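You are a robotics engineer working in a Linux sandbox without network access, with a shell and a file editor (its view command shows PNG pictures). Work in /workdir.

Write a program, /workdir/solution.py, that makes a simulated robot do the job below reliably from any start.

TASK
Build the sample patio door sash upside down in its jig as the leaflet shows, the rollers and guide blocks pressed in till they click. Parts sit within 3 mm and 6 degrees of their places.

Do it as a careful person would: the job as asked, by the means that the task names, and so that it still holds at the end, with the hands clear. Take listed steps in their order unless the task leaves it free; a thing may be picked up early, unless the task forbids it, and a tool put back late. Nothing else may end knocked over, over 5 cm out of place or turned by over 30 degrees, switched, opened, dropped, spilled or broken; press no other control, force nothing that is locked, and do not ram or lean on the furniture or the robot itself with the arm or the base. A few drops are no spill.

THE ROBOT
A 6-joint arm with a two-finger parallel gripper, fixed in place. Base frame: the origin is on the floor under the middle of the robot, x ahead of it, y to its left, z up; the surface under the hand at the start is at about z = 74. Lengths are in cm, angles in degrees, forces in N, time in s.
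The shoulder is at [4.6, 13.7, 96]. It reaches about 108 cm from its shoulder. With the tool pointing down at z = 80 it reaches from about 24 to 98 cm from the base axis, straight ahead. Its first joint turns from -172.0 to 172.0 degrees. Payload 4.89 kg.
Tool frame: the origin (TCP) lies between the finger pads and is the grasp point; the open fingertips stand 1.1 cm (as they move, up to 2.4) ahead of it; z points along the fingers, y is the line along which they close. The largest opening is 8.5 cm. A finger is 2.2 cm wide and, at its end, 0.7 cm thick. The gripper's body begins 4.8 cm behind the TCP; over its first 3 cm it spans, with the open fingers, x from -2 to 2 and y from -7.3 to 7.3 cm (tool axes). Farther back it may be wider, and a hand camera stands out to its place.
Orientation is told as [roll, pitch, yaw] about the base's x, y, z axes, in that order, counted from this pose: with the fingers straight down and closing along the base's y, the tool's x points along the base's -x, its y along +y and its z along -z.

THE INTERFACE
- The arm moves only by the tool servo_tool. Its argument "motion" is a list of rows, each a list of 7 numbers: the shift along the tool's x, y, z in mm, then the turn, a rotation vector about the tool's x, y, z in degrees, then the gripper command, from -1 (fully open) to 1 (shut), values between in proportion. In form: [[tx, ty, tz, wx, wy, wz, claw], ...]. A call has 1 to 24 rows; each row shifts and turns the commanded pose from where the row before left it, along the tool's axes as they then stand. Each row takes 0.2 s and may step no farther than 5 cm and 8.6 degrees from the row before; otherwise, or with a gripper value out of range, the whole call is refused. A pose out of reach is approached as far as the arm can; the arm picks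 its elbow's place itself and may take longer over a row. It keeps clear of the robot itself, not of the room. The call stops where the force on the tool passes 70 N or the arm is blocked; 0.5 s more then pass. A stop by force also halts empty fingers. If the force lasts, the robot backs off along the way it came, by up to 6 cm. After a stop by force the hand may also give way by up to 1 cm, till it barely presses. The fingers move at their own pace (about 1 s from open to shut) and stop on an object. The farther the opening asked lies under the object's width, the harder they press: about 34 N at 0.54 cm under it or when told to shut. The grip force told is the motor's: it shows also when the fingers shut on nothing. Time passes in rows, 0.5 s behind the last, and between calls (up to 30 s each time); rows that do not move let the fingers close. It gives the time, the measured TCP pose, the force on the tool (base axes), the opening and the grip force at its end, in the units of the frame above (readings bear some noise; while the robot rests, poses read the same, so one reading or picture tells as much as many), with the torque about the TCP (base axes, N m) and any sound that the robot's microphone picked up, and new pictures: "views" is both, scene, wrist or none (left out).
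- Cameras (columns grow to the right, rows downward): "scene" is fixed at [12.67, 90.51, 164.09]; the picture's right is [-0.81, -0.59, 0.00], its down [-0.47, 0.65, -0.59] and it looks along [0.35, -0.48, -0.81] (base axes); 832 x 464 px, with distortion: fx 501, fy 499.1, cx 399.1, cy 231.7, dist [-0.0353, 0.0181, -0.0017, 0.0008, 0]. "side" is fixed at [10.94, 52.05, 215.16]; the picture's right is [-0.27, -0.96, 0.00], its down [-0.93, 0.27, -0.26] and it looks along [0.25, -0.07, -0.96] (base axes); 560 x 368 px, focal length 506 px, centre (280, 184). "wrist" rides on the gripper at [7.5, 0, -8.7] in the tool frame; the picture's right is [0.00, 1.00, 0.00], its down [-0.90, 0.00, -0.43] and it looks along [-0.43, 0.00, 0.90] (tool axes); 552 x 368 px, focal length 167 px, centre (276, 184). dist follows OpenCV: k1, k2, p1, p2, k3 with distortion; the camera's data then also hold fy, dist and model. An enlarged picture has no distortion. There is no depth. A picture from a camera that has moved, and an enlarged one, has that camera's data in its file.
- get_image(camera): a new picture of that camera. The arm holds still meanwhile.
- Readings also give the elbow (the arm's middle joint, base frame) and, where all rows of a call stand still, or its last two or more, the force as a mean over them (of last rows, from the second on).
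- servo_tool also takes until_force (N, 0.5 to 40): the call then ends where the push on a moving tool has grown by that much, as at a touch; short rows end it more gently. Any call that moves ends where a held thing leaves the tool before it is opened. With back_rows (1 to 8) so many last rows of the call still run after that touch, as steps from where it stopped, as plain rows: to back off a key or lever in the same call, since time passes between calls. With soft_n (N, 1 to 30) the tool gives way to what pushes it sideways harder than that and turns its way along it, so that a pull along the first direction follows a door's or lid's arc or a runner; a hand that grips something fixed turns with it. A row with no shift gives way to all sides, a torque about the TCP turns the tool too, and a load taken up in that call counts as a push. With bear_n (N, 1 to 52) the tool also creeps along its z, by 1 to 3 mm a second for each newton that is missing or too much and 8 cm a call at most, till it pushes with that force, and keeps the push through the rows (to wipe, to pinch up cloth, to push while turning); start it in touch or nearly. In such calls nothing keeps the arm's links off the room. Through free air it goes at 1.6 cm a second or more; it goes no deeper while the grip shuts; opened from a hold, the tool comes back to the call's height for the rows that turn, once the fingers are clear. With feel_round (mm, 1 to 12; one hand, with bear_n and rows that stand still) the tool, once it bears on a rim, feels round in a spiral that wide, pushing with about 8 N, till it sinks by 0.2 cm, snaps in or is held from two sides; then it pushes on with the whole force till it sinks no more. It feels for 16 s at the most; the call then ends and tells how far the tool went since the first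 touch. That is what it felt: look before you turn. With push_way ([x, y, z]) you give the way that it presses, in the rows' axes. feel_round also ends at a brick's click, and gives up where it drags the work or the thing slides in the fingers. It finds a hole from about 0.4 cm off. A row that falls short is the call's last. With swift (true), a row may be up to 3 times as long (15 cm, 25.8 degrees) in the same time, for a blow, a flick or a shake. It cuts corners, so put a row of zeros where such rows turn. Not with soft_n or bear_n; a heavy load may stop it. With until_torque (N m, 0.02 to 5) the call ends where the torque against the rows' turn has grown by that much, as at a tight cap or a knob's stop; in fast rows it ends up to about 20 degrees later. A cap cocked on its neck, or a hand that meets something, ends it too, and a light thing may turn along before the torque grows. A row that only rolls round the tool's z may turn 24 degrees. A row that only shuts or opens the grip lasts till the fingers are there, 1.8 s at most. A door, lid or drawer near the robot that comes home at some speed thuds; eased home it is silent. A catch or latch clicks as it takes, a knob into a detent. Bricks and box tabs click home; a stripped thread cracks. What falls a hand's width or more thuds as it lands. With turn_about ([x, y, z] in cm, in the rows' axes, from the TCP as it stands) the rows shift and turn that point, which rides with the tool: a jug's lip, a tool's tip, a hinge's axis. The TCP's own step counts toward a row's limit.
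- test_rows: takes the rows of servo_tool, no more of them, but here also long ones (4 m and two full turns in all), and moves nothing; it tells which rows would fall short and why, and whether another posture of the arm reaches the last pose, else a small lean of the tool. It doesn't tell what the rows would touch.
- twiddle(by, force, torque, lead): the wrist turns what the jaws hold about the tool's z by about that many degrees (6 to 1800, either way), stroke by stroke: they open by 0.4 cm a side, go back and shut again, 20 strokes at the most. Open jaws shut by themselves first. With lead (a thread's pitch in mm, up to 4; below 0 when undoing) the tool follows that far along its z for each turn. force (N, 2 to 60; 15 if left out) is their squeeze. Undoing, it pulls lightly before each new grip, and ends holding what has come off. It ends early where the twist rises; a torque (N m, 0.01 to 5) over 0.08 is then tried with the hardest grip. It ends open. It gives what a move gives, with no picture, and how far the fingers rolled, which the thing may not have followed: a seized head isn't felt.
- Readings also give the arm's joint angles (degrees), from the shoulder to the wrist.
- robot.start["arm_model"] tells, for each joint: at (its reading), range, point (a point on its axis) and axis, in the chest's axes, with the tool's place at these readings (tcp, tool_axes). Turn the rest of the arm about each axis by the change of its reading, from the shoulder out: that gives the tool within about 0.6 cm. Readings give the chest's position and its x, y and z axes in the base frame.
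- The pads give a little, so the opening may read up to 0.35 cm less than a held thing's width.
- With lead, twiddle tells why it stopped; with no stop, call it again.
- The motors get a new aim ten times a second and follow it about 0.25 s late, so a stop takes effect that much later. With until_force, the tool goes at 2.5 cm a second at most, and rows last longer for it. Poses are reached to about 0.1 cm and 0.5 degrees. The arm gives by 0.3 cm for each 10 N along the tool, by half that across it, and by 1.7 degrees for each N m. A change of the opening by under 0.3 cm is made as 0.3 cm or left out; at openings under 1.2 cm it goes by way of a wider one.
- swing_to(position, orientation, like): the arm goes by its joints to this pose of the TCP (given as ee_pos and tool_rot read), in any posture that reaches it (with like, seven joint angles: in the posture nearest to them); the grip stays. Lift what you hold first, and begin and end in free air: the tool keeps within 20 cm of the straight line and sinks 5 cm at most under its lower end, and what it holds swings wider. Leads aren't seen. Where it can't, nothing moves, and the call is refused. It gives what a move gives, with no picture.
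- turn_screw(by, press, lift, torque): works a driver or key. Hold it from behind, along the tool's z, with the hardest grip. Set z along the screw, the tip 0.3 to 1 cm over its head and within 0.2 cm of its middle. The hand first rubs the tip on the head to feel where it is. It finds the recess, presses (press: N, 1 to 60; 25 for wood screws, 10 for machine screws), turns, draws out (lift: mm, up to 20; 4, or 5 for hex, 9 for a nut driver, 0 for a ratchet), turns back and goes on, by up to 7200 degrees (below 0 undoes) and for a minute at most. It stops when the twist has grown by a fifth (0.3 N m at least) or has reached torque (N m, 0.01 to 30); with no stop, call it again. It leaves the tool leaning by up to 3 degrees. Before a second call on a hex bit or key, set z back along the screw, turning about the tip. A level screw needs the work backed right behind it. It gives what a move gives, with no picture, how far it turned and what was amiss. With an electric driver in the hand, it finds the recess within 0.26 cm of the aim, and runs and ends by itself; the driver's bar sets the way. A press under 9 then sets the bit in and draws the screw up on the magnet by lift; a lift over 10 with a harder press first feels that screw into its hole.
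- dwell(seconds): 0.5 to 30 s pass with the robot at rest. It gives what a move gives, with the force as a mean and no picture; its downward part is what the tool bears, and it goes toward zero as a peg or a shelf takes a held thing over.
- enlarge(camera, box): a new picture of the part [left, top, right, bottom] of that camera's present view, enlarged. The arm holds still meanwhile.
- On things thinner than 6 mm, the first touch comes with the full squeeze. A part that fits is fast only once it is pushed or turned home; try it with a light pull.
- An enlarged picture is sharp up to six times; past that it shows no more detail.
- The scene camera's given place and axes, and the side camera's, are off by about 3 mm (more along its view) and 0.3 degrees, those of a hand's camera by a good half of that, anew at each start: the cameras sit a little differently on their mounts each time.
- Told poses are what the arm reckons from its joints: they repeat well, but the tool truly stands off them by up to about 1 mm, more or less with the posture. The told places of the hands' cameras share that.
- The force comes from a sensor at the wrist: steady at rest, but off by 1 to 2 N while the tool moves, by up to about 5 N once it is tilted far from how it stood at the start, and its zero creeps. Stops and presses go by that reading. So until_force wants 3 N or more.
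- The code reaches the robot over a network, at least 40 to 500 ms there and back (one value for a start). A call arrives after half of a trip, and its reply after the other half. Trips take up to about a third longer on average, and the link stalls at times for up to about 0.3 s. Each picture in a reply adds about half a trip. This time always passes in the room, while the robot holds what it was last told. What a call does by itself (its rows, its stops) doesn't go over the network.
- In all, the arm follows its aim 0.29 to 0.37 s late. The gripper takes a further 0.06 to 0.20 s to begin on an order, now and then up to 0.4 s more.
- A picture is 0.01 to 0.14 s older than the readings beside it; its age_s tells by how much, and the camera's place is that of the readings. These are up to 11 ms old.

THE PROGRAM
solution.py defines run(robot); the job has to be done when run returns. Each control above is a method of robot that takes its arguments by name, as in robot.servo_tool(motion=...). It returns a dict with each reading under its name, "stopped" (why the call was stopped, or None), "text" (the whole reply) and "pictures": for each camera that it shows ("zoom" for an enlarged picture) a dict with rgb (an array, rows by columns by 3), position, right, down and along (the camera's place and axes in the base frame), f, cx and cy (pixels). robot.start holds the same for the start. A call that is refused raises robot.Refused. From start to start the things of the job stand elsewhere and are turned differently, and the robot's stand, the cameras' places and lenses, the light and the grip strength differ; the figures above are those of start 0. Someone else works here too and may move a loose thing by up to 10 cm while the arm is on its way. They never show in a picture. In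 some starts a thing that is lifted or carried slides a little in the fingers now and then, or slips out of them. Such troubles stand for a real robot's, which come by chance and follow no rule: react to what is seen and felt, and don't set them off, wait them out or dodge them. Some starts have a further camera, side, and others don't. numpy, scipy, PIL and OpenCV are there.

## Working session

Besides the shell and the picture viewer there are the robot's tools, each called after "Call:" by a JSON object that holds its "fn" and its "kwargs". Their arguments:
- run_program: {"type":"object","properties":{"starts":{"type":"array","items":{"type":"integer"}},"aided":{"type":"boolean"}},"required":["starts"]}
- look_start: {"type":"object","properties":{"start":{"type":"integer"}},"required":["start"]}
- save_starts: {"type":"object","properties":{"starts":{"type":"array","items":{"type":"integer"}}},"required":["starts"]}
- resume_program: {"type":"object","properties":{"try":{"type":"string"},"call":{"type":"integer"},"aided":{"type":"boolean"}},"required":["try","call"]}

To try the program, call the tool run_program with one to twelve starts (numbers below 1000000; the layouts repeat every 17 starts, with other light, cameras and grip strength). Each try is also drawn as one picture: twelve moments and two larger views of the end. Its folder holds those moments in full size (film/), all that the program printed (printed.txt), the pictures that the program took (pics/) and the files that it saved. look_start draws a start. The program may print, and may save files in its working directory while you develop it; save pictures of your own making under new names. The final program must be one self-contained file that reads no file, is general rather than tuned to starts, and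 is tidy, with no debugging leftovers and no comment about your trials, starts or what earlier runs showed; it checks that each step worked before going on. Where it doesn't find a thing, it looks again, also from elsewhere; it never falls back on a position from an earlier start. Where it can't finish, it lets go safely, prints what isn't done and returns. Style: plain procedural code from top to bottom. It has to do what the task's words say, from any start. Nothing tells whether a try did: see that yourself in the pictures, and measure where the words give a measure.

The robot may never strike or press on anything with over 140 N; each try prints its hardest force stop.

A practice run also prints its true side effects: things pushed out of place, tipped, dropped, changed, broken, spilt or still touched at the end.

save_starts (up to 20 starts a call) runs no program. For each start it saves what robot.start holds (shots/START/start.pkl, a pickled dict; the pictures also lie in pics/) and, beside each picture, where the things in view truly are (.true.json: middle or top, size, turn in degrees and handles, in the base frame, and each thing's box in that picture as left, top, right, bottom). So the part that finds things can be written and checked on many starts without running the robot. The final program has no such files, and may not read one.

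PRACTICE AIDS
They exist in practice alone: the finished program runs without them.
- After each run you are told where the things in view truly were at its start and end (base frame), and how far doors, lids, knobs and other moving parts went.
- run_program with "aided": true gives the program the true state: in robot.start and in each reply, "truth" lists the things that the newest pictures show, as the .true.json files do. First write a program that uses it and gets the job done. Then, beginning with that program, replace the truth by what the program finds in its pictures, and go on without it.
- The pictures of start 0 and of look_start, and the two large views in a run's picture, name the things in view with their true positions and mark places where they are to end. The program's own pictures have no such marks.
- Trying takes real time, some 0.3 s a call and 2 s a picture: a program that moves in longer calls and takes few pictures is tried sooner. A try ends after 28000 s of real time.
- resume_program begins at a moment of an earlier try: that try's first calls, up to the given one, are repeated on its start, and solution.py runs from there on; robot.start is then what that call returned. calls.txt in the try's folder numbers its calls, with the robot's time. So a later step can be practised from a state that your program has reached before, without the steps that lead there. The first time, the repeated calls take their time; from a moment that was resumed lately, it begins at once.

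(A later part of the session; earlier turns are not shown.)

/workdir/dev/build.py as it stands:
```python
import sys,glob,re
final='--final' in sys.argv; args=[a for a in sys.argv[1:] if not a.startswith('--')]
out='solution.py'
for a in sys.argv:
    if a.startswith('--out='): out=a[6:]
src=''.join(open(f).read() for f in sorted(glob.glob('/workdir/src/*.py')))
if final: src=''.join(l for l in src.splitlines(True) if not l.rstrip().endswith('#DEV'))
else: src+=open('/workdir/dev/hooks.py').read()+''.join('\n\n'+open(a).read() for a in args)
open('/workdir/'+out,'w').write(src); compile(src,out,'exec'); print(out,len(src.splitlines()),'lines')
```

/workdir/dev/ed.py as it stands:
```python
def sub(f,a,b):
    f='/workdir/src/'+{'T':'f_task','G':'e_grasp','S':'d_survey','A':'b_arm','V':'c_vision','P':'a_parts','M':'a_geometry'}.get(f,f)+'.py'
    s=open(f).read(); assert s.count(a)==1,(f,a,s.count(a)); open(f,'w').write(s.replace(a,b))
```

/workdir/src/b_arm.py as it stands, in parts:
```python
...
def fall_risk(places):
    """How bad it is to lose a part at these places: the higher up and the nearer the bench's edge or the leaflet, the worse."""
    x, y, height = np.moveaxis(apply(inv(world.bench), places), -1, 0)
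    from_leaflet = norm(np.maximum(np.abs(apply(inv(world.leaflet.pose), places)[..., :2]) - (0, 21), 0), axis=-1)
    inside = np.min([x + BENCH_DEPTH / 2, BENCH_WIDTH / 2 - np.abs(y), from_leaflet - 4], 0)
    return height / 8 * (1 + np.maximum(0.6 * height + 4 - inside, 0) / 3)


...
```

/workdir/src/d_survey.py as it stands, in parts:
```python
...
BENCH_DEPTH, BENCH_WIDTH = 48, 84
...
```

```bash
cd /workdir && cat src/c_vision.py; cat dev/t14.py
```

```text
# ---------------------------------------------------------------- pictures

NOMINAL_MOUNT = frame((7.5, 0, -8.75), (0, -25.5, 0)) @ turned(z=90)


def view_of(picture, on_hand):
    """A picture with its camera, the tool's pose and the boxes of the robot that may show in it."""
    told = frame(picture['position'])
    told[:3, :3] = Rotation.from_matrix(np.array([picture[k] for k in ('right', 'down', 'along')]).T).as_matrix()
    tool, hand = told @ inv(NOMINAL_MOUNT) if on_hand else arm.aim, hand_boxes(arm.opening)
    return Record(image=picture['rgb'].astype('f4'), told=told, on_hand=on_hand, tool=tool,
                  focal=np.array([picture['f'], picture.get('fy', picture['f'])]),
                  centre=np.array([picture['cx'], picture['cy']]) - 0.5, dist=picture.get('dist'),
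                  robot=tool @ hand[4:] if on_hand else arm_boxes(joints_for(tool)[0], hand)[0])


def camera_of(view):
    return view.told @ (arm.mount_error if view.on_hand else world.scene_error)


def project(view, points, camera=None):
    camera = camera_of(view) if camera is None else camera
    local = (points - camera[:3, 3]) @ camera[:3, :3]
    flat = local[..., :2] / np.maximum(local[..., 2:], 1e-3)
    if view.dist is not None:
        r2 = (flat ** 2).sum(-1, keepdims=True)
        flat = flat * (1 + view.dist[0] * r2 + view.dist[1] * r2 ** 2)
    return flat * view.focal + view.centre


def sample(image, pixels, outside=np.nan):
    pixels = pixels.astype('f4')
    return cv2.remap(image, pixels[..., 0], pixels[..., 1], cv2.INTER_LINEAR, borderValue=(outside,) * 4)


def enlarged(camera, whole, pixel, zoom):
    size = np.array(whole.image.shape[1::-1])
    half = size / zoom / 2
    pixel = np.clip(pixel, half, size - half)
    reply = robot.enlarge(camera=camera, box=[int(v) for v in (*pixel - half, *pixel + half)])
    return view_of(reply['pictures']['zoom'], whole.on_hand)


def photo(zoom=1.75, middle=None):
    """An enlarged picture from the hand's camera, around a point or of all ahead of the fingers."""
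    whole = arm.whole_view
    pixel = (whole.centre[0], 0) if middle is None else project(whole, np.asarray(middle), arm.aim @ NOMINAL_MOUNT)
    view = enlarged('wrist', whole, pixel, zoom)
    if arm.load:
        arm.load.pose = view.tool @ arm.hold
    return view


def scene_photo(middle, height):
    """An enlarged picture from the fixed camera that takes in a height around a point."""
    whole = world.whole_view
    zoom = len(whole.image) * norm(middle - whole.told[:3, 3]) / whole.focal[0] / height
    return enlarged('scene', whole, project(whole, middle), zoom)


# ---------------------------------------------------------------- fitting shapes to edges

def hidden(points, eye, solids):
    covered = np.zeros(len(points), bool)
    for solid in solids:
        if not len(points) or ((np.vstack([points, eye]) @ solid[:, :3].T).min(0) > solid[:, 3]).any():
            continue
        here, there = points @ solid[:, :3].T - solid[:, 3], solid[:, :3] @ eye - solid[:, 3]
        cross = here / np.where(np.abs(here - there) < 1e-9, 1e-9, here - there)
        enter = np.where(here > 0, np.where(there > 0, 2, cross), 0).max(1)
        leave = np.where((here <= 0) & (there > 0), cross, 1).min(1)
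        covered |= enter < leave
    return covered


def blockers(view, *ignored):
    """The solids that may hide something in a view: the robot and the other things."""
    return np.array([solid_of(b) for b in [*view.robot, *(t.pose @ b for t in others(*ignored) for b in t.kind.opaque)]])


def edge_profiles(view, camera, shape, pose, reach, solids):
    """Spots on the visible edges of a shape, and the picture's contrast across each, within reach."""
    eye = apply(inv(pose), camera[:3, 3])
    scale = view.focal[0] / max((pose[:3, 3] - camera[:3, 3]) @ camera[:3, 2], 5)
    start, end, face, other_face = shape.edges.transpose(1, 0, 2)
    counts = np.maximum(1, np.round(norm(end - start, axis=1) * scale / 7)).astype(int)
    edge = np.repeat(np.arange(len(counts)), counts)
    piece = (end - start)[edge] / counts[edge, None]
    spots = start[edge] + piece * (np.arange(len(edge)) - np.repeat(np.cumsum(counts) - counts, counts) + 0.5)[:, None]
    rays = unit(eye - spots)
    pixels = project(view, apply(pose, spots), camera)
    along = project(view, apply(pose, spots + 0.4 * piece), camera) - pixels
    seen = np.maximum((rays * face[edge]).sum(1), (rays * other_face[edge]).sum(1)) > 0.03
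    seen &= ((pixels > 4) & (pixels < np.array(view.image.shape[1::-1]) - 5)).all(1) & (norm(along, axis=1) > 0.6)
    outside = (spots + 0.02 * (face + other_face)[edge])[seen]
    seen[seen] = ~hidden(outside, eye, shape.solids) & ~hidden(apply(pose, outside), camera[:3, 3], solids)
    if not seen.any():
        return None
    pixels, along = pixels[seen], along[seen]
    across = unit(along)[:, ::-1] * [1, -1]
    reach = max(reach * scale, 1.5)
    offsets = np.arange(-np.ceil(reach) - 3, np.ceil(reach) + 3.1, 0.5)
    strip = (pixels[:, None, None] + offsets[:, None, None] * across[:, None, None]
             + np.linspace(-1, 1, 5)[:, None] * along[:, None, None])
    strip = np.clip(strip, 0, np.array(view.image.shape[1::-1]) - 1.01).reshape(len(pixels), -1, 2)
    colours = sample(view.image, strip, 0).reshape(len(pixels), -1, 5, 3).mean(2)
    contrast = 2 * norm(gaussian_filter1d(colours, 1.6, axis=1, order=1), axis=2)
    return Record(spots=spots[seen], pixels=pixels, across=across, offsets=offsets, contrast=contrast, reach=reach)


def match_edges(view, camera, shape, pose, reach, solids):
    """Adds to the profiles where the nearest clear edge of the picture lies, and how sure that is."""
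    found = edge_profiles(view, camera, shape, pose, reach, solids)
    if found is None:
        return None
    contrast, offsets = found.contrast, found.offsets[1:-1]
    peaks = (contrast[:, 1:-1] >= contrast[:, :-2]) & (contrast[:, 1:-1] > contrast[:, 2:]) & (np.abs(offsets) <= found.reach)
    scores = peaks * contrast[:, 1:-1] ** 0.6 * np.exp(-1.2 * (offsets / found.reach) ** 2)
    best, rows = scores.argmax(1), np.arange(len(scores))
    before, peak, after = (contrast[rows, best + k] for k in range(3))
    offset = offsets[best] + 0.25 * (before - after) / np.minimum(before - 2 * peak + after, -1e-6)
    found.weight = (scores.max(1) > 0) * peak ** 2 / (peak ** 2 + 5 ** 2)
    found.pixels = found.pixels + np.where(found.weight > 0, offset, 0)[:, None] * found.across
    return found


def fit_edges(layout, spread, reaches, guess=0):
    """Finds the values that make shapes fit the edges in pictures.

    layout(values) lists (view, camera, shape, pose, hiding solids); spread is how far each
    value may be from zero. Gives the values, and for each spot on the edges how well it then fits.
    """
    spread = np.array(spread, float)
    values = np.zeros(len(spread)) + guess
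    for reach in reaches:
        matches = [match_edges(*item[:4], reach, item[4]) for item in layout(values)]
        if not any(matches):
            return values, np.zeros(1)

        def misses(trial):
            return np.concatenate([((project(view, apply(pose, m.spots), camera) - m.pixels) * m.across).sum(1)
                                   for (view, camera, _, pose, _), m in zip(layout(trial), matches) if m])

        sure = np.concatenate([m.weight for m in matches if m])
        tolerance = np.concatenate([np.full(len(m.weight), max(0.2 * m.reach, 0.5)) for m in matches if m])
        miss = misses(values)
        slopes = np.stack([(misses(values + 1e-3 * d) - miss) / 1e-3 for d in np.eye(len(values))], 1)
        change = 0 * values
        for widen in (4, 3, 2, 1, 1, 1, 1):
            weight = sure / (1 + ((miss + slopes @ change) / (widen * tolerance)) ** 2)
            change = -np.linalg.solve(slopes.T @ (slopes * weight[:, None]) + np.diag(spread ** -2),
                                      slopes.T @ (weight * miss) + values / spread ** 2)
        values = values + change
    return values, sure * np.exp(-(miss + slopes @ change) ** 2 / 2)


def fit_pose(thing, pose, views, spread, reaches, pivot=None, masks=()):
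    """Refines the pose of a thing; spread is its freedom along and about the axes of the pivot or the room.

    Edges inside the masks, which are boxes, are left out.
    """
    pivot = frame(pose[:3, 3]) if pivot is None else pivot
    solids = [[*blockers(view, thing), *map(solid_of, masks)] for view in views]
    free = np.nonzero(spread)[0]

    def placed(values):
        full = np.zeros(6)
        full[free] = values
        return pivot @ frame(full[:3], full[3:]) @ inv(pivot) @ pose

    values, fits = fit_edges(
        lambda values: [(v, camera_of(v), thing.kind.shape, placed(values), s) for v, s in zip(views, solids)],
        np.array(spread)[free], reaches)
    return Record(pose=placed(values), quality=fits.mean(), evidence=(fits - 0.3).sum(), count=len(fits))
exec(open('/workdir/dev/t13.py').read().split("if __name__")[0])
import time
for i in map(int,sys.argv[1:]):
  step=STEPS[i]
  for path in dumps(STEPS[i-1].name+' built')[:7]:
    restore(path); pl=plan_for(step); th=pl.thing; t0=time.process_time()
    loaded=np.concatenate([hand_boxes(pl.width), inv(pl.tool) @ th.kind.boxes])
    c=route(raised(th.pose,lift_of(th))@pl.tool,raised(pl.goal.pose,pl.goal.rise)@pl.tool,loaded,obstacles(th))
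    print(step.name,*[np.round((T@inv(pl.tool))[:3,3]-world.jig.pose[:3,3]).astype(int) for T in link_frames(np.array(c))[3]],'%.2f'%(time.process_time()-t0))
```

```bash
cd /workdir && cat src/d_survey.py
```

```text
# ---------------------------------------------------------------- finding the bench

BENCH_DEPTH, BENCH_WIDTH = 48, 84
BENCH_TINT = np.array([0.05, -0.2])


def tints(image):
    """Brightness, red over green and blue over green, all as logarithms."""
    logs = np.log(image + 10)
    return np.stack([logs.mean(-1), logs[..., 0] - logs[..., 1], logs[..., 2] - logs[..., 1]], -1)


def grid(pose, half_x, half_y, cell):
    x, y = np.meshgrid(*[np.arange(-half + cell / 2, half, cell) for half in (half_x, half_y)], indexing='ij')
    return apply(pose, np.stack([x, y, 0 * x], -1))


def find_bench(view):
    """The pose of the middle of the beige bench top; its x points to the wall."""
    outline = np.zeros((BENCH_DEPTH + 8, BENCH_WIDTH + 8), 'f4')
    outline[4:-4, 4:-4] = 1
    front, sides = np.zeros_like(outline), np.zeros_like(outline)
    front[3:5, 4:-4] = 0.5 / BENCH_WIDTH
    sides[4:-4, [3, 4, -5, -4]] = 0.25 / BENCH_DEPTH
    patch = outline / outline.sum() - 0.5 * (1 - outline) / (1 - outline).sum()
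    best = (-np.inf, None)
    for yaw in range(-15, 16, 3):
        points = grid(frame((60, 0, world.top), (0, 0, yaw)), 70, 120, 1)
        seen = tints(sample(view.image, project(view, points)))
        beige = np.nan_to_num(np.exp(-(((seen[..., 1:] - BENCH_TINT) / 0.11) ** 2).sum(-1) / 2)).astype('f4')
        steps = [np.minimum(np.nan_to_num(norm(np.gradient(seen, axis=k), axis=-1)), 0.15).astype('f4') for k in (0, 1)]
        score = cv2.filter2D(beige, -1, patch) + cv2.filter2D(steps[0], -1, 2 * front) + cv2.filter2D(steps[1], -1, 2 * sides)
        if score.max() > best[0]:
            best = (score.max(), frame(points.reshape(-1, 3)[score.argmax()] - [0.5, 0.5, 0], (0, 0, yaw)))
    note('bench', float(best[0]), show(best[1]))  #DEV
    return best[1]


def keep_out_around(bench):
    """The wall, and the room that things on the neighbouring benches may take up."""
    back, side = BENCH_DEPTH / 2, BENCH_WIDTH / 2
    boxes = [box((back - 0.5, back + 40), (-200, 200), (-70, 150))]
    for sign in (-1, 1):
        boxes += [box((-back, back), sign * np.array([side + 2.5, side + 60]), (0, 11)),
                  box((4, back), sign * np.array([side + 6, side + 60]), (0, 33))]
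    return bench @ np.array(boxes)


def looking(eye, target, yaw):
    """The tool pose with the camera at eye and the fingers parallel to its line of sight to the target."""
    sight = unit(target - eye)
    lean = unit(np.cross([0, 0, -1], sight)) * np.degrees(np.arccos(-sight[2]))
    return frame(eye, lean) @ turned(z=yaw) @ POINTING_DOWN @ frame(-NOMINAL_MOUNT[:3, 3])


def usable(poses, carried, around, margin):
    joints, reached = joints_for(poses)
    boxes = arm_boxes(joints[reached], carried)
    reached[reached] = (clearance(boxes, around) > margin) & (lowest(boxes) > world.top + margin)
    return reached


def look_from(eye, target, yaw, zoom=1.75):
    """A picture of the target from the nearest spot to eye that the arm can get to, or None."""
    inward = unit((arm.shoulder - eye) * [1, 1, 0])
    shifts = sorted((inward * back + [0, 0, up] for back in range(0, 40, 3) for up in range(0, 20, 3)), key=norm)
    poses = np.array([looking(eye + shift, target, yaw) for shift in shifts])
    for pose in poses[usable(poses, carried_boxes(), obstacles(), 2.5)][:3]:
        if route(arm.aim, pose, carried_boxes(), obstacles()):
            travel(pose)
            return photo(zoom, target if zoom > 1.75 else None)
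    return None


def survey_views(shift):
    """Pictures of the whole bench from a row of spots before it and a row above it."""
    spots = [(-25, -28), (6, -30), (6, -6), (-25, -4), (-25, 20), (5, 18), (2, 38), (-25, 40)]
    ends = apply(world.bench, [(0, -30, 0), (0, 30, 0)])
    if norm(ends - arm.aim[:3, 3], axis=1).argmin():
        spots.reverse()
    return with_colours([look_from(apply(world.bench, (x + shift, y - shift, 42)), apply(world.bench, (-5, 0.8 * y, 0)), 0)
                         for x, y in spots])


def calibrate(views):
    """Finds how the hand's camera really sits, from pictures of the jig with the hand turned different ways."""
    solids = [blockers(view, world.jig) for view in views]
    jig = fit_pose(world.jig, world.jig.pose, views[-4:], FLAT, (0.7, 0.5)).pose

    def poses(values):
        return frame(values[:3], values[3:6]), jig @ frame(values[6:9], (0, 0, values[9]))

    def layout(values):
        error, pose = poses(values)
        return [(view, view.told @ error, JIG.shape, pose, s) for view, s in zip(views, solids)]

    def attempt(x, y):
        return fit_edges(layout, [0.1] * 3 + [0.15] * 3 + [1, 1, 0.03, 3], (0.4, 0.3, 0.25, 0.15, 0.1, 0.1), np.r_[x, y, np.zeros(8)])

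    values, fits = max(itertools.starmap(attempt, [(0, 0), *rectangle(0.25, 0.25)]), key=lambda fit: fit[1].mean())
    note('calibration', values, float(fits.mean()))  #DEV
    arm.mount_error, world.jig.pose = poses(values)


def calibrate_scene(view, things):
    """Finds how the fixed camera really looks, from things whose places are known. Tells whether they fit."""
    solids = [blockers(view, thing) for thing in things]

    def error(values):
        return frame(values[:3], values[3:])

    def layout(values):
        return [(view, view.told @ error(values), thing.kind.shape, thing.pose, s) for thing, s in zip(things, solids)]

    tries = [fit_edges(layout, [0.1, 0.1, 0.15, 0.3, 0.3, 0.1], (0.5, 0.3, 0.2, 0.12), np.r_[0, 0, 0, x, y, 0])
             for x, y in itertools.product((-0.6, -0.3, 0, 0.3, 0.6), repeat=2)]
    values, fits = max(tries, key=lambda fit: fit[1].mean())
    note('scene calibration', values, float(fits.mean()), len(fits))  #DEV
    world.scene_error = error(values)
    return fits.mean() > 0.4 and len(fits) > 60


# ---------------------------------------------------------------- finding things on the bench

CELL = 0.25
SLICE = (BENCH_DEPTH / 2 + 3, BENCH_WIDTH / 2 + 9)
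FLAT = (1, 1, 0, 0, 0, 8)


def ramp(values, low, high):
    return np.clip((values - low) / (high - low), 0, 1)


def against_bench(view):
    """The tints of a view, less those of the bare bench nearby."""
    seen = tints(cv2.GaussianBlur(view.image, (0, 0), 0.8))
    on_bench = sample(seen, project(view, grid(world.bench, 23, 41, 0.5))).reshape(-1, 3)
    on_bench = on_bench[norm(on_bench[:, 1:] - BENCH_TINT, axis=1) < 0.2]
    seen -= np.median(on_bench if len(on_bench) > 50 else seen.reshape(-1, 3), 0)
    for _ in range(2):
        small = seen[2::4, 2::4]
        bare = np.exp(-((small / [0.25, 0.035, 0.05]) ** 2).sum(-1, keepdims=True)).astype('f4')
        drift = cv2.GaussianBlur(small * bare, (0, 0), 10) / (cv2.GaussianBlur(bare, (0, 0), 10)[..., None] + 0.02)
        seen -= cv2.resize(drift, seen.shape[1::-1])
    return seen


def colour_maps(view):
    """For each colour, how well a pixel goes with it: 1 if it has it, 0 on the bench, 0.4 on other things."""
    light, red, blue = against_bench(view).transpose(2, 0, 1)
    dark = ramp(3 * (red + blue) - light, 0.5, 0.75) * ramp(light, -0.25, -0.4)
    neutral = ramp(blue - red / 2, 0.05, 0.11)
    silver = neutral * ramp(light, -0.75, -0.55)
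    maps = dict(dark=dark, silver=silver, white=silver * ramp(light, -0.3, -0.05), grey=silver * ramp(light, 0.2, 0),
                wood=ramp(red - blue, 0.12, 0.22) * ramp(light, -1.1, -0.8))
    other = 0.4 * np.max([neutral, *maps.values()], 0)
    return {colour: np.maximum(share, other).astype('f4') for colour, share in maps.items()}


def with_colours(views):
    """The views that could be taken, each with its maps of colours."""
    return [Record(**vars(view), colours=colour_maps(view)) for view in views if view]


def covered(view, boxes):
    """The pixels that some boxes take up."""
    mask = np.zeros(view.image.shape[:2], 'u1')
    camera = camera_of(view)
    corners = np.array(list(itertools.product((-1, 1), repeat=3)))
    lattice = np.array([a + (b - a) * k / 8 for a, b in itertools.combinations(corners, 2) if norm(a - b) == 2 for k in range(9)])
    for some_box in boxes:
        points = apply(some_box, lattice)
        points = points[(points - camera[:3, 3]) @ camera[:3, 2] > 1]
        if len(points):
            cv2.fillConvexPoly(mask, cv2.convexHull(np.round(project(view, points)).astype('i4')), 1)
    return cv2.dilate(mask, np.ones((3, 3))) > 0


def unexplained(view, colour, things):
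    """A view's map of a colour, with gaps where the robot and some things are."""
    return np.where(covered(view, [*view.robot, *(t.pose @ b for t in things for b in t.kind.boxes)]), np.nan, view.colours[colour])


def colour_slice(views, maps, height):
    """How well all views agree on a colour, over a plane at some height above the bench."""
    points = grid(raised(world.bench, height), *SLICE, CELL)
    corners = points[[0, 0, -1, -1], [0, -1, 0, -1]]
    cells = np.array([[0, 0], [1, 0], [0, 1], [1, 1]]) * (np.array(points.shape[1::-1]) - 1)
    logs = []
    for view, share in zip(views, maps):
        camera = camera_of(view)
        lens = np.array([[view.focal[0], 0, view.centre[0]], [0, view.focal[1], view.centre[1]], [0, 0, 1]])
        warp = np.linalg.lstsq(np.c_[cells, np.ones(4)], apply(inv(camera), corners) @ lens.T, rcond=None)[0].T
        logs.append(np.log(0.08 + cv2.warpPerspective(share, warp, points.shape[1::-1], borderValue=np.nan,
                                                      flags=cv2.INTER_LINEAR | cv2.WARP_INVERSE_MAP)))
    count = np.isfinite(logs).sum(0)
    return np.where(count > 0, np.exp((np.nansum(logs, 0) + 0.5 * np.log(0.3)) / (count + 0.5)) - 0.08, 0).astype('f4')


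def rectangles_in(plane, half, yaws, wanted, open_sides=(0, 1, 2, 3)):
    """Where rectangles of a size stand out from a slice: (score, pose on the bench), best first."""
    span = int(norm(plane.shape)) + 1
    inner = np.maximum(np.round((np.array(half) - 0.2) / CELL).astype(int), 1)
    near = inner + 3
    far = near + 3
    strips = [(near[0], far[0], -inner[1], inner[1]), (-far[0], -near[0], -inner[1], inner[1]),
              (-inner[0], inner[0], near[1], far[1]), (-inner[0], inner[0], -far[1], -near[1])]
    peaks, edge = [], far.max()
    for yaw in yaws:
        warp = cv2.getRotationMatrix2D((span / 2 - 0.5, span / 2 - 0.5), yaw, 1)
        warp[:, 2] += np.array(plane.shape[::-1]) / 2 - span / 2
        sums = cv2.integral(np.pad(cv2.warpAffine(plane, warp, (span, span), flags=cv2.INTER_LINEAR | cv2.WARP_INVERSE_MAP), edge),
                            sdepth=cv2.CV_32F)

        def mean(top, bottom, left, right):
            a, b, c, d = (sums[edge + i:edge + i + span, edge + j:edge + j + span] for i in (top, bottom) for j in (left, right))
            return (a - b - c + d) / ((bottom - top) * (right - left))

        sides = np.array([mean(*strips[k]) for k in open_sides])
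        score = mean(-inner[0], inner[0], -inner[1], inner[1]) - 0.5 * (sides.max(0) + sides.mean(0))
        for _ in range(wanted):
            _, best, _, (column, row) = cv2.minMaxLoc(score)
            cv2.circle(score, (column, row), int(max(inner.min() * 2, inner.max(), 6)), -1, -1)
            peaks.append((best, world.bench @ turned(z=yaw) @ frame(np.array([row - span / 2, column - span / 2, 0]) * CELL)))
    chosen = []
    for score, pose in sorted(peaks, key=lambda peak: -peak[0]):
        if score > 0.15 and all(norm(pose[:3, 3] - other[:3, 3]) > max(min(half), 0.5 * max(half), 1.5) for _, other in chosen):
            chosen.append((score, pose))
    return chosen[:wanted]


def part_of(kind, pose):
    return Record(kind=kind, pose=pose, built=False, doubtful=False, merit=0, shifts=0)


def same_pose(kind, a, b, distance=0.5, angle=10):
    return any((apart(a, b @ turn) < (distance, angle)).all() for turn in kind.alike)


def resting_ways(kind):
    """Turns that bring each axis of a thing up, leaving out those that make no difference."""
    if kind in (JIG, HOLDER):
        return [turned()]
    return [turned(), turned(x=90), turned(y=90)][:2 if kind.half[0] == kind.half[1] else 3]


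def standing(kind, way, foot):
    """The pose of a thing that stands in a way on a spot."""
    return foot @ frame((0, 0, np.abs(way[2, :3]) @ kind.half)) @ way


def on_wheel(kind, pose):
    return kind is ROLLER and pose[2, 2] < -0.5


def nearest_way(kind, pose):
    """The way of standing on a face that is most like a pose."""
    return max((way for way in FACES_UP if not on_wheel(kind, way)), key=lambda way: way[2, :3] @ pose[2, :3])


def underside(kind, pose):
    return apply(pose, kind.shape.edges[:, 0])[:, 2].min()


def flips(kind, pose, slack=0.01):
    """The pose of a thing, and the different ones in which it takes up the same room, give or take slack."""
    half, poses = extent(kind.bulk), [pose]
    for turn in [] if kind in (JIG, HOLDER) else CUBE_TURNS:
        other = pose @ frame(kind.bulk[:3, 3]) @ turn @ frame(-kind.bulk[:3, 3])
        other = raised(other, lowest(pose @ kind.bulk[None]) - lowest(other @ kind.bulk[None]))
        fills = np.abs(extent(turn @ kind.bulk) - half).max() < slack
        if fills and underside(kind, other) > world.top - 0.7 and not any(same_pose(kind, other, p) for p in poses):
            poses.append(other)
    return poses


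def colour_at(point, colour, views):
    shares = [sample(view.colours[colour], project(view, point)[None, None])[0, 0] for view in views]
    return np.mean([share for share in shares if np.isfinite(share)] or [0])


def best_fit(thing, poses, views, spread, reaches):
    """The best fit of a thing from several first guesses, whichever way round it is.

    A roller's wheel has to show its colour. The seal looks much the same upside down, which is the less likely way.
    """
    def worth(fit):
        wheel = colour_at(apply(fit.pose, (0, 0, 1.2)), 'wood', views) if thing.kind is ROLLER else 1
        inverted = thing.kind is SEAL and fit.pose[2, 2] < -0.5
        return fit.evidence - abs(fit.evidence) * (0.7 * (1 - wheel) + 0.22 * inverted)

    rough = max((fit_pose(thing, pose, views, spread, reaches[:-1]) for pose in poses), key=lambda fit: fit.evidence)
    return max((fit_pose(thing, pose, views, spread, reaches[1:]) for pose in flips(thing.kind, rough.pose)), key=worth)


def candidates(kind, way, views, maps, wanted):
    """Things of a kind that may be resting in a way, each with a merit."""
    bulk = standing(kind, way, np.eye(4)) @ kind.bulk
    half = extent(bulk)
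    plane = colour_slice(views, maps, bulk[2, 3] + half[2] - 0.15)
    period = 90 if half[0] == half[1] else 180
    spots = rectangles_in(plane, half[:2], np.arange(0, period, np.clip(np.degrees(0.4 / half[:2].max()), 2, 12)), wanted)
    if half[:2].max() < 1.3 * half[:2].min() < 3:
        nudges = [turned(z=yaw) for yaw in range(0, period, 30)]
    else:
        nudges = [frame(np.eye(3)[half[:2].argmin()] * shift) for shift in (0, -0.45, 0.45)]
        nudges += [turned(z=yaw) for yaw in (-3, 3) if half[:2].max() > 4]
    upright_pane = kind is PANE and way[2, 2] > 0.5
    if upright_pane:
        spots += [(0.8, raised(t.pose, HOLDER_FLOOR)) for t in world.things if t.kind is HOLDER]
        nudges = [frame((shift, 0, 0), (lean, 0, 0)) for shift in (0, -0.8, 0.8) for lean in (-2, 2)]
    found = []
    for score, spot in spots:
        thing = part_of(kind, spot)
        poses = [standing(kind, way, spot @ nudge @ frame(bulk[:3, 3] * [-1, -1, 0])) for nudge in nudges]
        fit = best_fit(thing, poses, views, (1, 1, 0, 2, 2, 8) if upright_pane else FLAT, (0.6, 0.35, 0.2))
        thing.pose, thing.quality, thing.merit = fit.pose, fit.quality, score * fit.quality ** 2
        if abs(apply(inv(world.bench), fit.pose[:3, 3])[0]) < BENCH_DEPTH / 2 - 0.3:
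            found.append(thing)
    return found


def missing(kind):
    return dict((k.name, count) for k, count in STOCK)[kind.name] - sum(t.kind is kind for t in world.things)


def search(kinds, views):
    """Adds to the known things those of the kinds that the views show."""
    for _ in range(2):
        maps = {kind.name: [unexplained(view, kind.colour, world.things) for view in views] for kind in kinds if missing(kind)}
        found = [thing for kind in kinds if missing(kind) for way in resting_ways(kind)
                 for thing in candidates(kind, way, views, maps[kind.name], missing(kind) + 1)]
        count = len(world.things)
        for thing in sorted(found, key=lambda t: -t.merit):
            taken = [t.pose @ t.kind.boxes for t in world.things if {t.kind.name, thing.kind.name} != {PANE.name, HOLDER.name}]
            free = clearance((thing.pose @ thing.kind.boxes)[None], np.concatenate(taken))[0] > -0.3
            if free and thing.merit > .04: note('   cand', thing.kind.name, show(thing.pose), float(thing.quality), float(thing.merit), missing(thing.kind))  #DEV
            if free and missing(thing.kind) and thing.quality > 0.42 and thing.merit > 0.08:
                thing.doubtful = thing.quality < 0.55 and thing.kind not in (JIG, HOLDER)
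                world.things.append(thing)
        if len(world.things) == count:
            break


def find_leaflet(views):
    """The leaflet in a list, which is empty if the views do not show it."""
    plane = colour_slice(views, [view.colours['silver'] for view in views], 0.5)
    leaflet = part_of(LEAFLET, world.bench)
    for score, spot in rectangles_in(plane, (1.5, 21), np.arange(-30, 31, 2), 4, open_sides=(1, 3)):
        fit = fit_pose(leaflet, spot @ frame((-1.5, 0, 0)), views, FLAT, (1.5, 1, 0.6, 0.3))
        if abs(apply(inv(world.bench), fit.pose[:3, 3])[0]) < BENCH_DEPTH / 2 - 5 and score * fit.quality > leaflet.merit:
            leaflet.pose, leaflet.merit = fit.pose, score * fit.quality
    return [leaflet] if leaflet.merit > 0.1 else []


# ---------------------------------------------------------------- finding parts that have fallen

FREE = (0.5, 0.5, 0.5, 8, 8, 8)


def skin_of(kind):
    """Spots on the faces that have a part's colour, and their normals, scaled by each spot's share of the outline."""
    spots, normals = [], []
    for face in (some_box @ turn for some_box in kind.opaque[:1 if kind is ROLLER else None] for turn in FACES_UP):
        half = norm(face[:3, :2], axis=0)
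        steps = [(np.arange(count) + 0.5) / count * 2 - 1 for count in np.clip(np.round(half / 0.35), 1, 10)]
        on_face = apply(face, list(itertools.product(*steps, [1])))
        spots += [*on_face]
        normals += [unit(face[:3, 2]) * half.prod() / len(on_face)] * len(on_face)
    return np.array(spots), 4 * np.array(normals) / norm(normals, axis=1).sum()


def stray_colour(kind, views):
    """For each view, where a part's colour shows against the bench, the jig or the holder and is not accounted for."""
    things, top = [t for t in world.things if t.kind.colour != 'wood'], world.bench @ box((-24, 24), (-42, 42), (-0.1, 0))
    return [np.where(covered(view, [top]), unexplained(view, kind.colour, things), np.nan) for view in views]


def stray_spots(kind, views):
    """The few spots on or a little over the bench that have a part's colour from all sides."""
    heights, maps = (0.6, 1.6, 2.8, 4.2, 6), stray_colour(kind, views)
    shares = np.array([cv2.blur(colour_slice(views, maps, height), (4, 4)) for height in heights]).ravel()
    points = np.array([grid(raised(world.bench, height), *SLICE, CELL) for height in heights]).reshape(-1, 3)
    spots = []
    while len(spots) < 3 and shares.max() > 0.4:
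        spots.append(points[shares.argmax()])
        shares[norm((points - spots[-1])[:, :2], axis=1) < 1.5 + kind.half.max()] = 0
    return spots


def best_covers(kind, spot, views, guess):
    """The poses at a spot in which a part's outline best covers its colour, found by trial, and how well they do."""
    spots, normals = skin_of(kind)
    maps = [np.nan_to_num(2 * share - 1, nan=-0.1) for share in stray_colour(kind, views)]
    chance = np.random.default_rng(0)
    levers = np.sqrt((spots ** 2).sum(1).mean() - (spots ** 2).mean(0))

    def cover(turns, places):
        points = spots @ turns.transpose(0, 2, 1) + places[:, None]
        sunk = np.maximum(world.top - points[..., 2].min(1), 0)
        points[..., 2] += sunk[:, None]
        places[:, 2] += sunk
        areas = np.array([np.einsum('pij,pi->pj', turns, unit(camera_of(view)[:3, 3] - places)) @ normals.T for view in views]).clip(0)
        return (areas * [sample(share, project(view, points), 0) for view, share in zip(views, maps)]).sum(2).mean(0)

    turns = Rotation.from_quat(chance.normal(size=(4000, 4))).as_matrix()
    places = spot - np.einsum('pij,pj->pi', turns, chance.choice(spots, 4000)) + chance.normal(0, 0.4, (4000, 3))
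    if guess:
        turns[0], places[0] = guess.pose[:3, :3], guess.pose[:3, 3]
    best = cover(turns, places).argsort()[-12:]
    for noise in np.geomspace(0.6, 0.06, 14):
        steps = chance.normal(0, noise, (12, 50, 6)) * (np.arange(50) > 0)[:, None]
        turns = turns[best].repeat(50, 0) @ Rotation.from_rotvec(steps[..., 3:].reshape(-1, 3) / levers).as_matrix()
        places = (places[best, None] + 0.6 * steps[..., :3]).reshape(-1, 3)
        covers = cover(turns, places)
        best = covers.reshape(12, 50).argmax(1) + 50 * np.arange(12)
    best = best[np.argsort(-covers[best])[:6]]
    return [np.r_[np.c_[turns[k], places[k]], [[0, 0, 0, 1]]] for k in best], covers[best[0]]


def could_rest(kind, pose):
    """Whether a part at a pose is over the bench, stands on something and is not inside anything."""
    gaps = [clearance((pose @ kind.boxes)[None], t.pose @ t.kind.boxes)[0] for t in world.things]
    over_bench = (np.abs(apply(inv(world.bench), pose[:3, 3])[:2]) < (BENCH_DEPTH / 2 + 0.5, BENCH_WIDTH / 2 + 3)).all()
    return over_bench and min(gaps) > -0.9 - 0.1 * kind.half.max() and min(*gaps, underside(kind, pose) - world.top) < 0.7


def locate(kind, spot, views, guess=None):
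    """A part at a spot in whatever pose fits best. It lies flat on the bench if it nearly does."""
    poses, cover = best_covers(kind, spot, views, guess)
    thing = part_of(kind, poses[0])
    fit = best_fit(thing, poses, views, FREE, (0.5, 0.3, 0.2, 0.12))
    way = nearest_way(kind, fit.pose)
    flat = standing(kind, way, level(fit.pose @ inv(way), world.top))
    if (apart(flat, fit.pose) < (0.8, 20)).all():
        flat = best_fit(thing, [flat], views, FLAT, (0.5, 0.3, 0.2, 0.12))
        fit = flat if flat.quality > 0.9 * fit.quality else fit
    thing.pose, thing.quality, thing.merit = fit.pose, fit.quality, max(cover, 0) * fit.quality * could_rest(kind, fit.pose)
    note('   locate', kind.name, len(views), show(fit.pose), 'cover', float(cover), 'q', float(fit.quality), fit.count, 'merit', float(thing.merit), versus(thing, fit.pose))  #DEV
    return thing


def views_round(spot, large):
    """Close pictures of a spot from the sides from which it can be seen."""
    solids = [solid_of(t.pose @ b) for t in world.things for b in t.kind.boxes]
    eyes = [spot + (32 if large else 24) * turned(z=yaw)[:3, :3] @ unit(np.array([0.7, 0, 1])) for yaw in range(0, 360, 45)]
    eyes = [eye for eye in eyes if not hidden(spot[None] + [0, 0, 0.5], eye, solids)[0]]
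    eyes = [spot + [0, 0, 30]] + eyes[::2 if len(eyes) > 5 else 1]
    return with_colours([look_from(eye, spot, 0, 1.8 if large else 3) for eye in eyes])


def find_fallen(views):
    """Takes a close look at the parts that are in doubt, and at spots where a missing part may lie in any pose."""
    checked = []
    for _ in range(8):
        guesses = [t for t in world.things if t.doubtful]
        guesses = guesses or [locate(kind, spot, views) for kind, _ in STOCK[2:] if missing(kind) for spot in stray_spots(kind, views)]
        guesses = [t for t in guesses if t.doubtful or (t.merit > 0.03 and all(apart(t.pose, pose)[0] > 2 for pose in checked))]
        if not guesses:
            return
        guess = max(guesses, key=lambda t: t.merit)
        checked.append(guess.pose)
        world.things = others(guess)
        unseen = box((-24, 24), (-42, 42), (0, 14 if missing(STILE) or missing(PANE) else 4))
        world.keep_out = np.array([*world.keep_out, *guess.pose @ guess.kind.boxes, world.bench @ unseen])
        close = views_round(guess.pose[:3, 3], guess.kind.half.max() > 3)
        world.keep_out = keep_out_around(world.bench)
        spot = apply(guess.pose, guess.kind.opaque[0][:3, 3])
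        found = [locate(kind, spot, close, guess) for kind, _ in STOCK[2:] if missing(kind) and close]
        best = max(found, key=lambda t: t.merit, default=None)
        if best and best.merit > (0.12 if best.quality > 0.5 else 0.2):
            world.things.append(best)
```

```bash
cd /workdir && cat > /tmp/e1.py <<'EOF'
exec(open('/workdir/dev/ed.py').read())
sub('A', """    inside = np.min([x + BENCH_DEPTH / 2, BENCH_WIDTH / 2 - np.abs(y), from_leaflet - 4], 0)
    return height / 8 * (1 + np.maximum(0.6 * height + 4 - inside, 0) / 3)
""", """    from_edge = np.minimum(x + BENCH_DEPTH / 2, BENCH_WIDTH / 2 - np.abs(y))
    scatter = 0.3 * np.abs(height) + 1
    return height / 8 + 30 * np.exp(np.minimum(-from_edge / scatter, 1)) + 15 * np.exp(-from_leaflet / scatter)
""")
EOF
cat dev/ed.py; python3 /tmp/e1.py && python3 dev/build.py && python3 dev/t14.py 5 8 9 10 11 13
```

```text
def sub(f,a,b):
    f='/workdir/src/'+{'T':'f_task','G':'e_grasp','S':'d_survey','A':'b_arm','V':'c_vision','P':'a_parts','M':'a_geometry'}.get(f,f)+'.py'
    s=open(f).read(); assert s.count(a)==1,(f,a,s.count(a)); open(f,'w').write(s.replace(a,b))
solution.py 1954 lines
pane [-1 25 10] [-6 19 19] [-2  3 28] [ 0  0 25] 0.21
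pane [ 6 27 10] [ 6 27 15] [ 0  0 27] [ 0  0 25] 0.10
pane [ 7 28 10] [ 0  0 27] [ 0  0 25] 0.10
pane [ 5 30 10] [ 5 30 12] [ 0  0 27] [ 0  0 25] 0.19
pane [ 4 31 10] [ 0  0 30] [ 0  0 25] 0.13
pane [ 5 25 10] [ 0  0 30] [ 0  0 25] 0.15
pane [-2 24 10] [-6 24 24] [-6 24 26] [ 0  0 25] 0.15
roller rail [-15  -3   4] [-6 -5 23] [ 0  0 23] 0.08
roller rail [-14 -13   4] [-14 -13  13] [-6 -5 25] [ 0  0 23] 0.09
roller rail [-12   0   4] [-12   0  13] [-7 -4 25] [ 0  0 23] 0.10
roller rail [-13  -2   4] [-13  -2   6] [-7 -3 25] [ 0  0 23] 0.06
roller rail [-11  -8   4] [-11  -8  13] [-7 -4 23] [ 0  0 23] 0.12
roller rail [-13  -3   4] [-13  -3   9] [-7 -5 25] [ 0  0 23] 0.08
roller rail [-18  15   4] [-11   0   6] [-11   0  24] [ 0  0 23] 0.04
first roller [-10 -21   2] [-10 -21   4] [ -1 -30  16] [ -1 -30  25] [ 0 -6 29] [ 0 -6 24] 0.52
first roller [ -9 -31   2] [ -9 -31  16] [ 0 -5 24] 0.28
first roller [ 9 -7  2] [  7 -13  24] [  1 -28   6] [  3 -23   3] 0.50
first roller [ -5 -35   2] [ -3 -12  34] [ 0 -5 24] 0.12
first roller [-16 -25   2] [-16 -25   4] [ -8 -29   7] [ -8 -29  25] [ 0 -6 29] [ 0 -6 24] 0.26
first roller [ -5 -35   2] [ -5 -35   7] [ -3 -12  34] [ 0 -5 24] 0.19
first roller [ -2 -23   2] [ -5 -29  12] [ -2 -12  34] [ 0 -6 24] 0.59
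second roller [ -8 -24   2] [ -2 -22   7] [ -2 -22   2] 0.02
second roller [ -1 -30   2] [ -9 -33  11] [-2 -2 34] [ 0  6 24] 0.52
second roller [ 16 -27   2] [ 13 -22  12] [-7  1 43] [ 0  6 24] 0.98
second roller [  8 -20   2] [  8 -20  21] [ 0  6 33] [ 0  6 24] 1.14
second roller [  1 -18   2] [ -7 -21   4] [-12 -15   2] 0.02
second roller [-14 -21   2] [-14 -21   7] [ -8 -19  16] [ -8 -19  31] [ 0  6 24] 0.54
second roller [ 11 -23   2] [  3 -25  16] [-13 -34   6] [-11 -28   3] 0.28
first guide block [  6 -18   3] [  3 -24   6] [ -2 -17  26] [  0 -10  23] 0.12
first guide block [  0 -21   3] [  0 -21  12] [  0 -22  17] [  0 -22  25] [  0 -10  23] 0.09
first guide block [ 11 -16   3] [  8 -22  13] [ -3 -16  26] [  0 -10  23] 0.11
first guide block [-14 -17   3] [ -6 -22   8] [ -6 -22  25] [  0 -10  23] 0.11
first guide block [ 17 -13   3] [ 15 -18  13] [  0 -10  26] [  0 -10  23] 0.10
first guide block [  0 -27   3] [ -3 -23  13] [ -3 -16  26] [  0 -10  23] 0.06
first guide block [  7 -16   3] [  5 -22  25] [  0 -10  23] 0.12
dust seal [-15 -39   3] [ -6 -24   8] [ -6 -24  25] [ 0  0 29] [ 0  0 24] 0.11
dust seal [ 20 -30   3] [ 12 -32  12] [ 0  0 29] [ 0  0 24] 0.28
dust seal [ -4 -38   3] [ -1 -25  12] [ -1 -25  25] [ 0  0 29] [ 0  0 24] 0.16
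dust seal [-13  20   3] [-11  12  17] [-11  12  25] [-6  0 25] [ 0  0 24] 0.17
dust seal [ 13 -18   3] [ 13 -18  22] [ 0  0 29] [ 0  0 24] 0.26
dust seal [ 8 -8  3] [ 11 -12   5] [ 11 -12  25] [ 0  0 29] [ 0  0 24] 0.16
dust seal [  5 -33   3] [ 11 -12  12] [ 11 -12  25] [ 0  0 29] [ 0  0 24] 0.12
```

```bash
cd /workdir && cat > /tmp/e1.py <<'EOF'
exec(open('/workdir/dev/ed.py').read())
sub('A', """    from_edge = np.minimum(x + BENCH_DEPTH / 2, BENCH_WIDTH / 2 - np.abs(y))
    scatter = 0.3 * np.abs(height) + 1
    return height / 8 + 30 * np.exp(np.minimum(-from_edge / scatter, 1)) + 15 * np.exp(-from_leaflet / scatter)
""", """    inside = np.min([x + BENCH_DEPTH / 2, BENCH_WIDTH / 2 - np.abs(y), from_leaflet - 4], 0)
    return height / 8 + 30 * np.exp(np.minimum(-inside / (0.3 * np.abs(height) + 1), 1))
""")
EOF
python3 /tmp/e1.py && python3 dev/build.py && python3 dev/t14.py 5 8 9 10 6; cat dev/ev.sh; cat dev/m_drop.py dev/m_pane0.py dev/m_drop1.py
```

```text
solution.py 1953 lines
pane [-1 25 10] [-13   9  15] [-2  3 28] [ 0  0 25] 0.15
pane [ 6 27 10] [-6 24 15] [-6 24 26] [ 0  0 25] 0.12
pane [ 7 28 10] [-6 24 15] [-6 24 26] [-6  0 26] [ 0  0 25] 0.11
pane [ 5 30 10] [-6 24 15] [-6 24 26] [-6  0 26] [ 0  0 25] 0.16
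pane [ 4 31 10] [-6 24 19] [-6 24 26] [-6  0 26] [ 0  0 25] 0.16
pane [ 5 25 10] [-5 24 15] [-6 24 26] [-6  0 26] [ 0  0 25] 0.11
pane [-2 24 10] [-6 24 15] [-6 24 26] [ 0  0 25] 0.17
roller rail [-15  -3   4] [-6 -5 23] [ 0  0 23] 0.06
roller rail [-14 -13   4] [-11   0   6] [-11   0  24] [-6  0 24] [ 0  0 23] 0.07
roller rail [-12   0   4] [-12   0  13] [-7 -4 25] [ 0  0 23] 0.07
roller rail [-13  -2   4] [-13  -2   6] [-7 -3 25] [ 0  0 23] 0.04
roller rail [-11  -8   4] [-11  -8  13] [-7 -4 23] [ 0  0 23] 0.08
roller rail [-13  -3   4] [-13  -3   9] [-7 -5 25] [ 0  0 23] 0.07
roller rail [-18  15   4] [-11   0   6] [-11   0  24] [-6  0 24] [ 0  0 23] 0.04
first roller [-10 -21   2] [-10 -21   4] [ -1 -30  16] [ -1 -30  25] [ 0 -6 29] [ 0 -6 24] 0.57
first roller [ -9 -31   2] [-17 -34   7] [ -2 -12  34] [ 0 -5 24] 0.26
first roller [ 9 -7  2] [  7 -13  24] [  1 -28   6] [  3 -23   3] 0.49
first roller [ -5 -35   2] [ -3 -12  34] [ 0 -5 24] 0.09
first roller [-16 -25   2] [-16 -25   4] [ -8 -29   7] [ -8 -29  25] [ 0 -6 29] [ 0 -6 24] 0.27
first roller [ -5 -35   2] [ -5 -35   7] [ -3 -12  34] [ 0 -5 24] 0.16
first roller [ -2 -23   2] [ -5 -29  12] [ -2 -12  34] [ 0 -6 24] 0.47
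second roller [ -8 -24   2] [ -2 -22   7] [ -2 -22   2] 0.01
second roller [ -1 -30   2] [ -9 -33  11] [-6  0 33] [ 0  6 24] 0.40
second roller [ 16 -27   2] [ -4 -29  21] [-2  9 27] [ 0  6 24] 0.81
second roller [  8 -20   2] [  0 -22  28] [-7  2 33] [ 0  6 24] 1.37
second roller [  1 -18   2] [ -7 -21   4] [-12 -15   2] 0.01
second roller [-14 -21   2] [-14 -21   7] [ -8 -19  16] [ -8 -19  31] [ 0  6 24] 0.48
second roller [ 11 -23   2] [  3 -25  16] [-13 -34   6] [-11 -28   3] 0.23
first upper peg [-7 29  4] [-7 29 13] [-6 14 18] [-6 14 22] [ -6 -10  22] [  0 -10  20] 0.36
first upper peg [-1 31  4] [-6 14 18] [-6 14 22] [ -6 -10  22] [  0 -10  21] 0.23
first upper peg [-1 24  4] [-1 24  6] [-6 14 18] [-6 14 22] [ -6 -10  22] [  0 -10  21] 0.23
first upper peg [-3 31  4] [-6 14 18] [-6 14 22] [ -6 -10  22] [  0 -10  20] 0.22
first upper peg [-10  29   4] [-6 14 18] [-6 14 22] [ -6 -10  22] [  0 -10  20] 0.12
first upper peg [-4 26  4] [-4 26  9] [-6 14 18] [-6 14 22] [ -6 -10  22] [  0 -10  20] 0.22
first upper peg [ 6 17  4] [ 6 17 13] [ -2 -16  24] [  0 -10  20] 0.47
#!/bin/bash
# events of a run, from the first trouble on
for d in "$@"; do echo "== $d"; grep -nE 'STEP|TROUBLE|survey|stopped' $d/o.txt | grep -v 'changed by as much' | sed -e 's/  */ /g' -e 's/\[[0-9]*\] //' | awk '/STEP/{if(!t){last=$0;next}} /TROUBLE|stopped/{if(!t&&last)print last; t=3} /STEP/{t--} {print}' | cut -c1-${W:-170} | head -${N:-24}; done
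_send, _travel = send, travel
_drop = Record(after=None, rng=None, counts={})
def travel(goal):
    if arm.load and not getattr(arm.load, 'safe', False):
        k = arm.load.kind.name
        key = (k, len(world.built))
        if _drop.rng.random() < CHANCE.get(k, 0) and _drop.counts.get(key, 0) < MOST:
            _drop.counts[key] = _drop.counts.get(key, 0) + 1
            c = route(arm.aim, goal, carried_boxes(), obstacles())
            n = sum(len(sweep(a, b, 3)) for a, b in zip(c, c[1:])) if c else 1
            _drop.after = 1 + int(_drop.rng.integers(max(1, min(n - 2, 24))))
    try: _travel(goal)
    finally: _drop.after = None
def send(poses, options):
    if _drop.after is None or not arm.load: return _send(poses, options)
    if len(poses) <= _drop.after - 1:
        _drop.after -= len(poses); return _send(poses, options)
    n, _drop.after = _drop.after, None
    _send(poses[:n], options)
    note('DROP', arm.load.kind.name, show(arm.aim @ arm.hold))
    arm.claw = float(np.clip(1 - 2 * (arm.opening + 1) / FULL_OPENING, -1, 1)); _send(poses[n:n + 3] or [arm.aim], {})
    _send([arm.aim] * 3, {}); arm.claw = 1.0; _send([arm.aim] * 6, {})
    return _send([arm.aim], {})
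def build_all():
    """like build, but goes on past independent steps that fail"""
    _drop.rng = np.random.default_rng(SEED + int(world.bench[0, 3] * 7 + world.bench[1, 3] * 100))
    while True:
        try: return build()
        except Trouble as t:
            step = next(s for s in STEPS if s.name not in world.built)
            note('FAILED', step.name, t); print('FAILED', step.name, t)
            if step.kind not in (ROLLER, GUIDE, SEAL): raise
            world.built[step.name] = None; world.upset = True
CHANCE={'pane':1}; MOST=1; SEED=1
def build():
    _drop.rng = np.random.default_rng(SEED + int(world.bench[0, 3] * 7 + world.bench[1, 3] * 100))
    for step in STEPS[:6]:
        for _ in range(12):
            if step.name in world.built: break
            try:
                if world.upset:
                    recover(step, 0); world.upset = False
                    if step.kind is PANE and _drop.counts:
                        note('FOUND', [(show(t.pose), versus(t, t.pose)) for t in world.things if t.kind is PANE]); dump('found'); return
                else: work_on(step)
            except Trouble as t:
                note('TROUBLE', t); world.upset = True; dump('trouble')
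CHANCE={'roller':.6,'guide block':.7,'dust seal':.7,'corner peg':.4,'stile':.4}; MOST=2; SEED=1
_build = build
def build():
    global build
    mine, build = build, _build
    try: build_all()
    finally: build = mine
```

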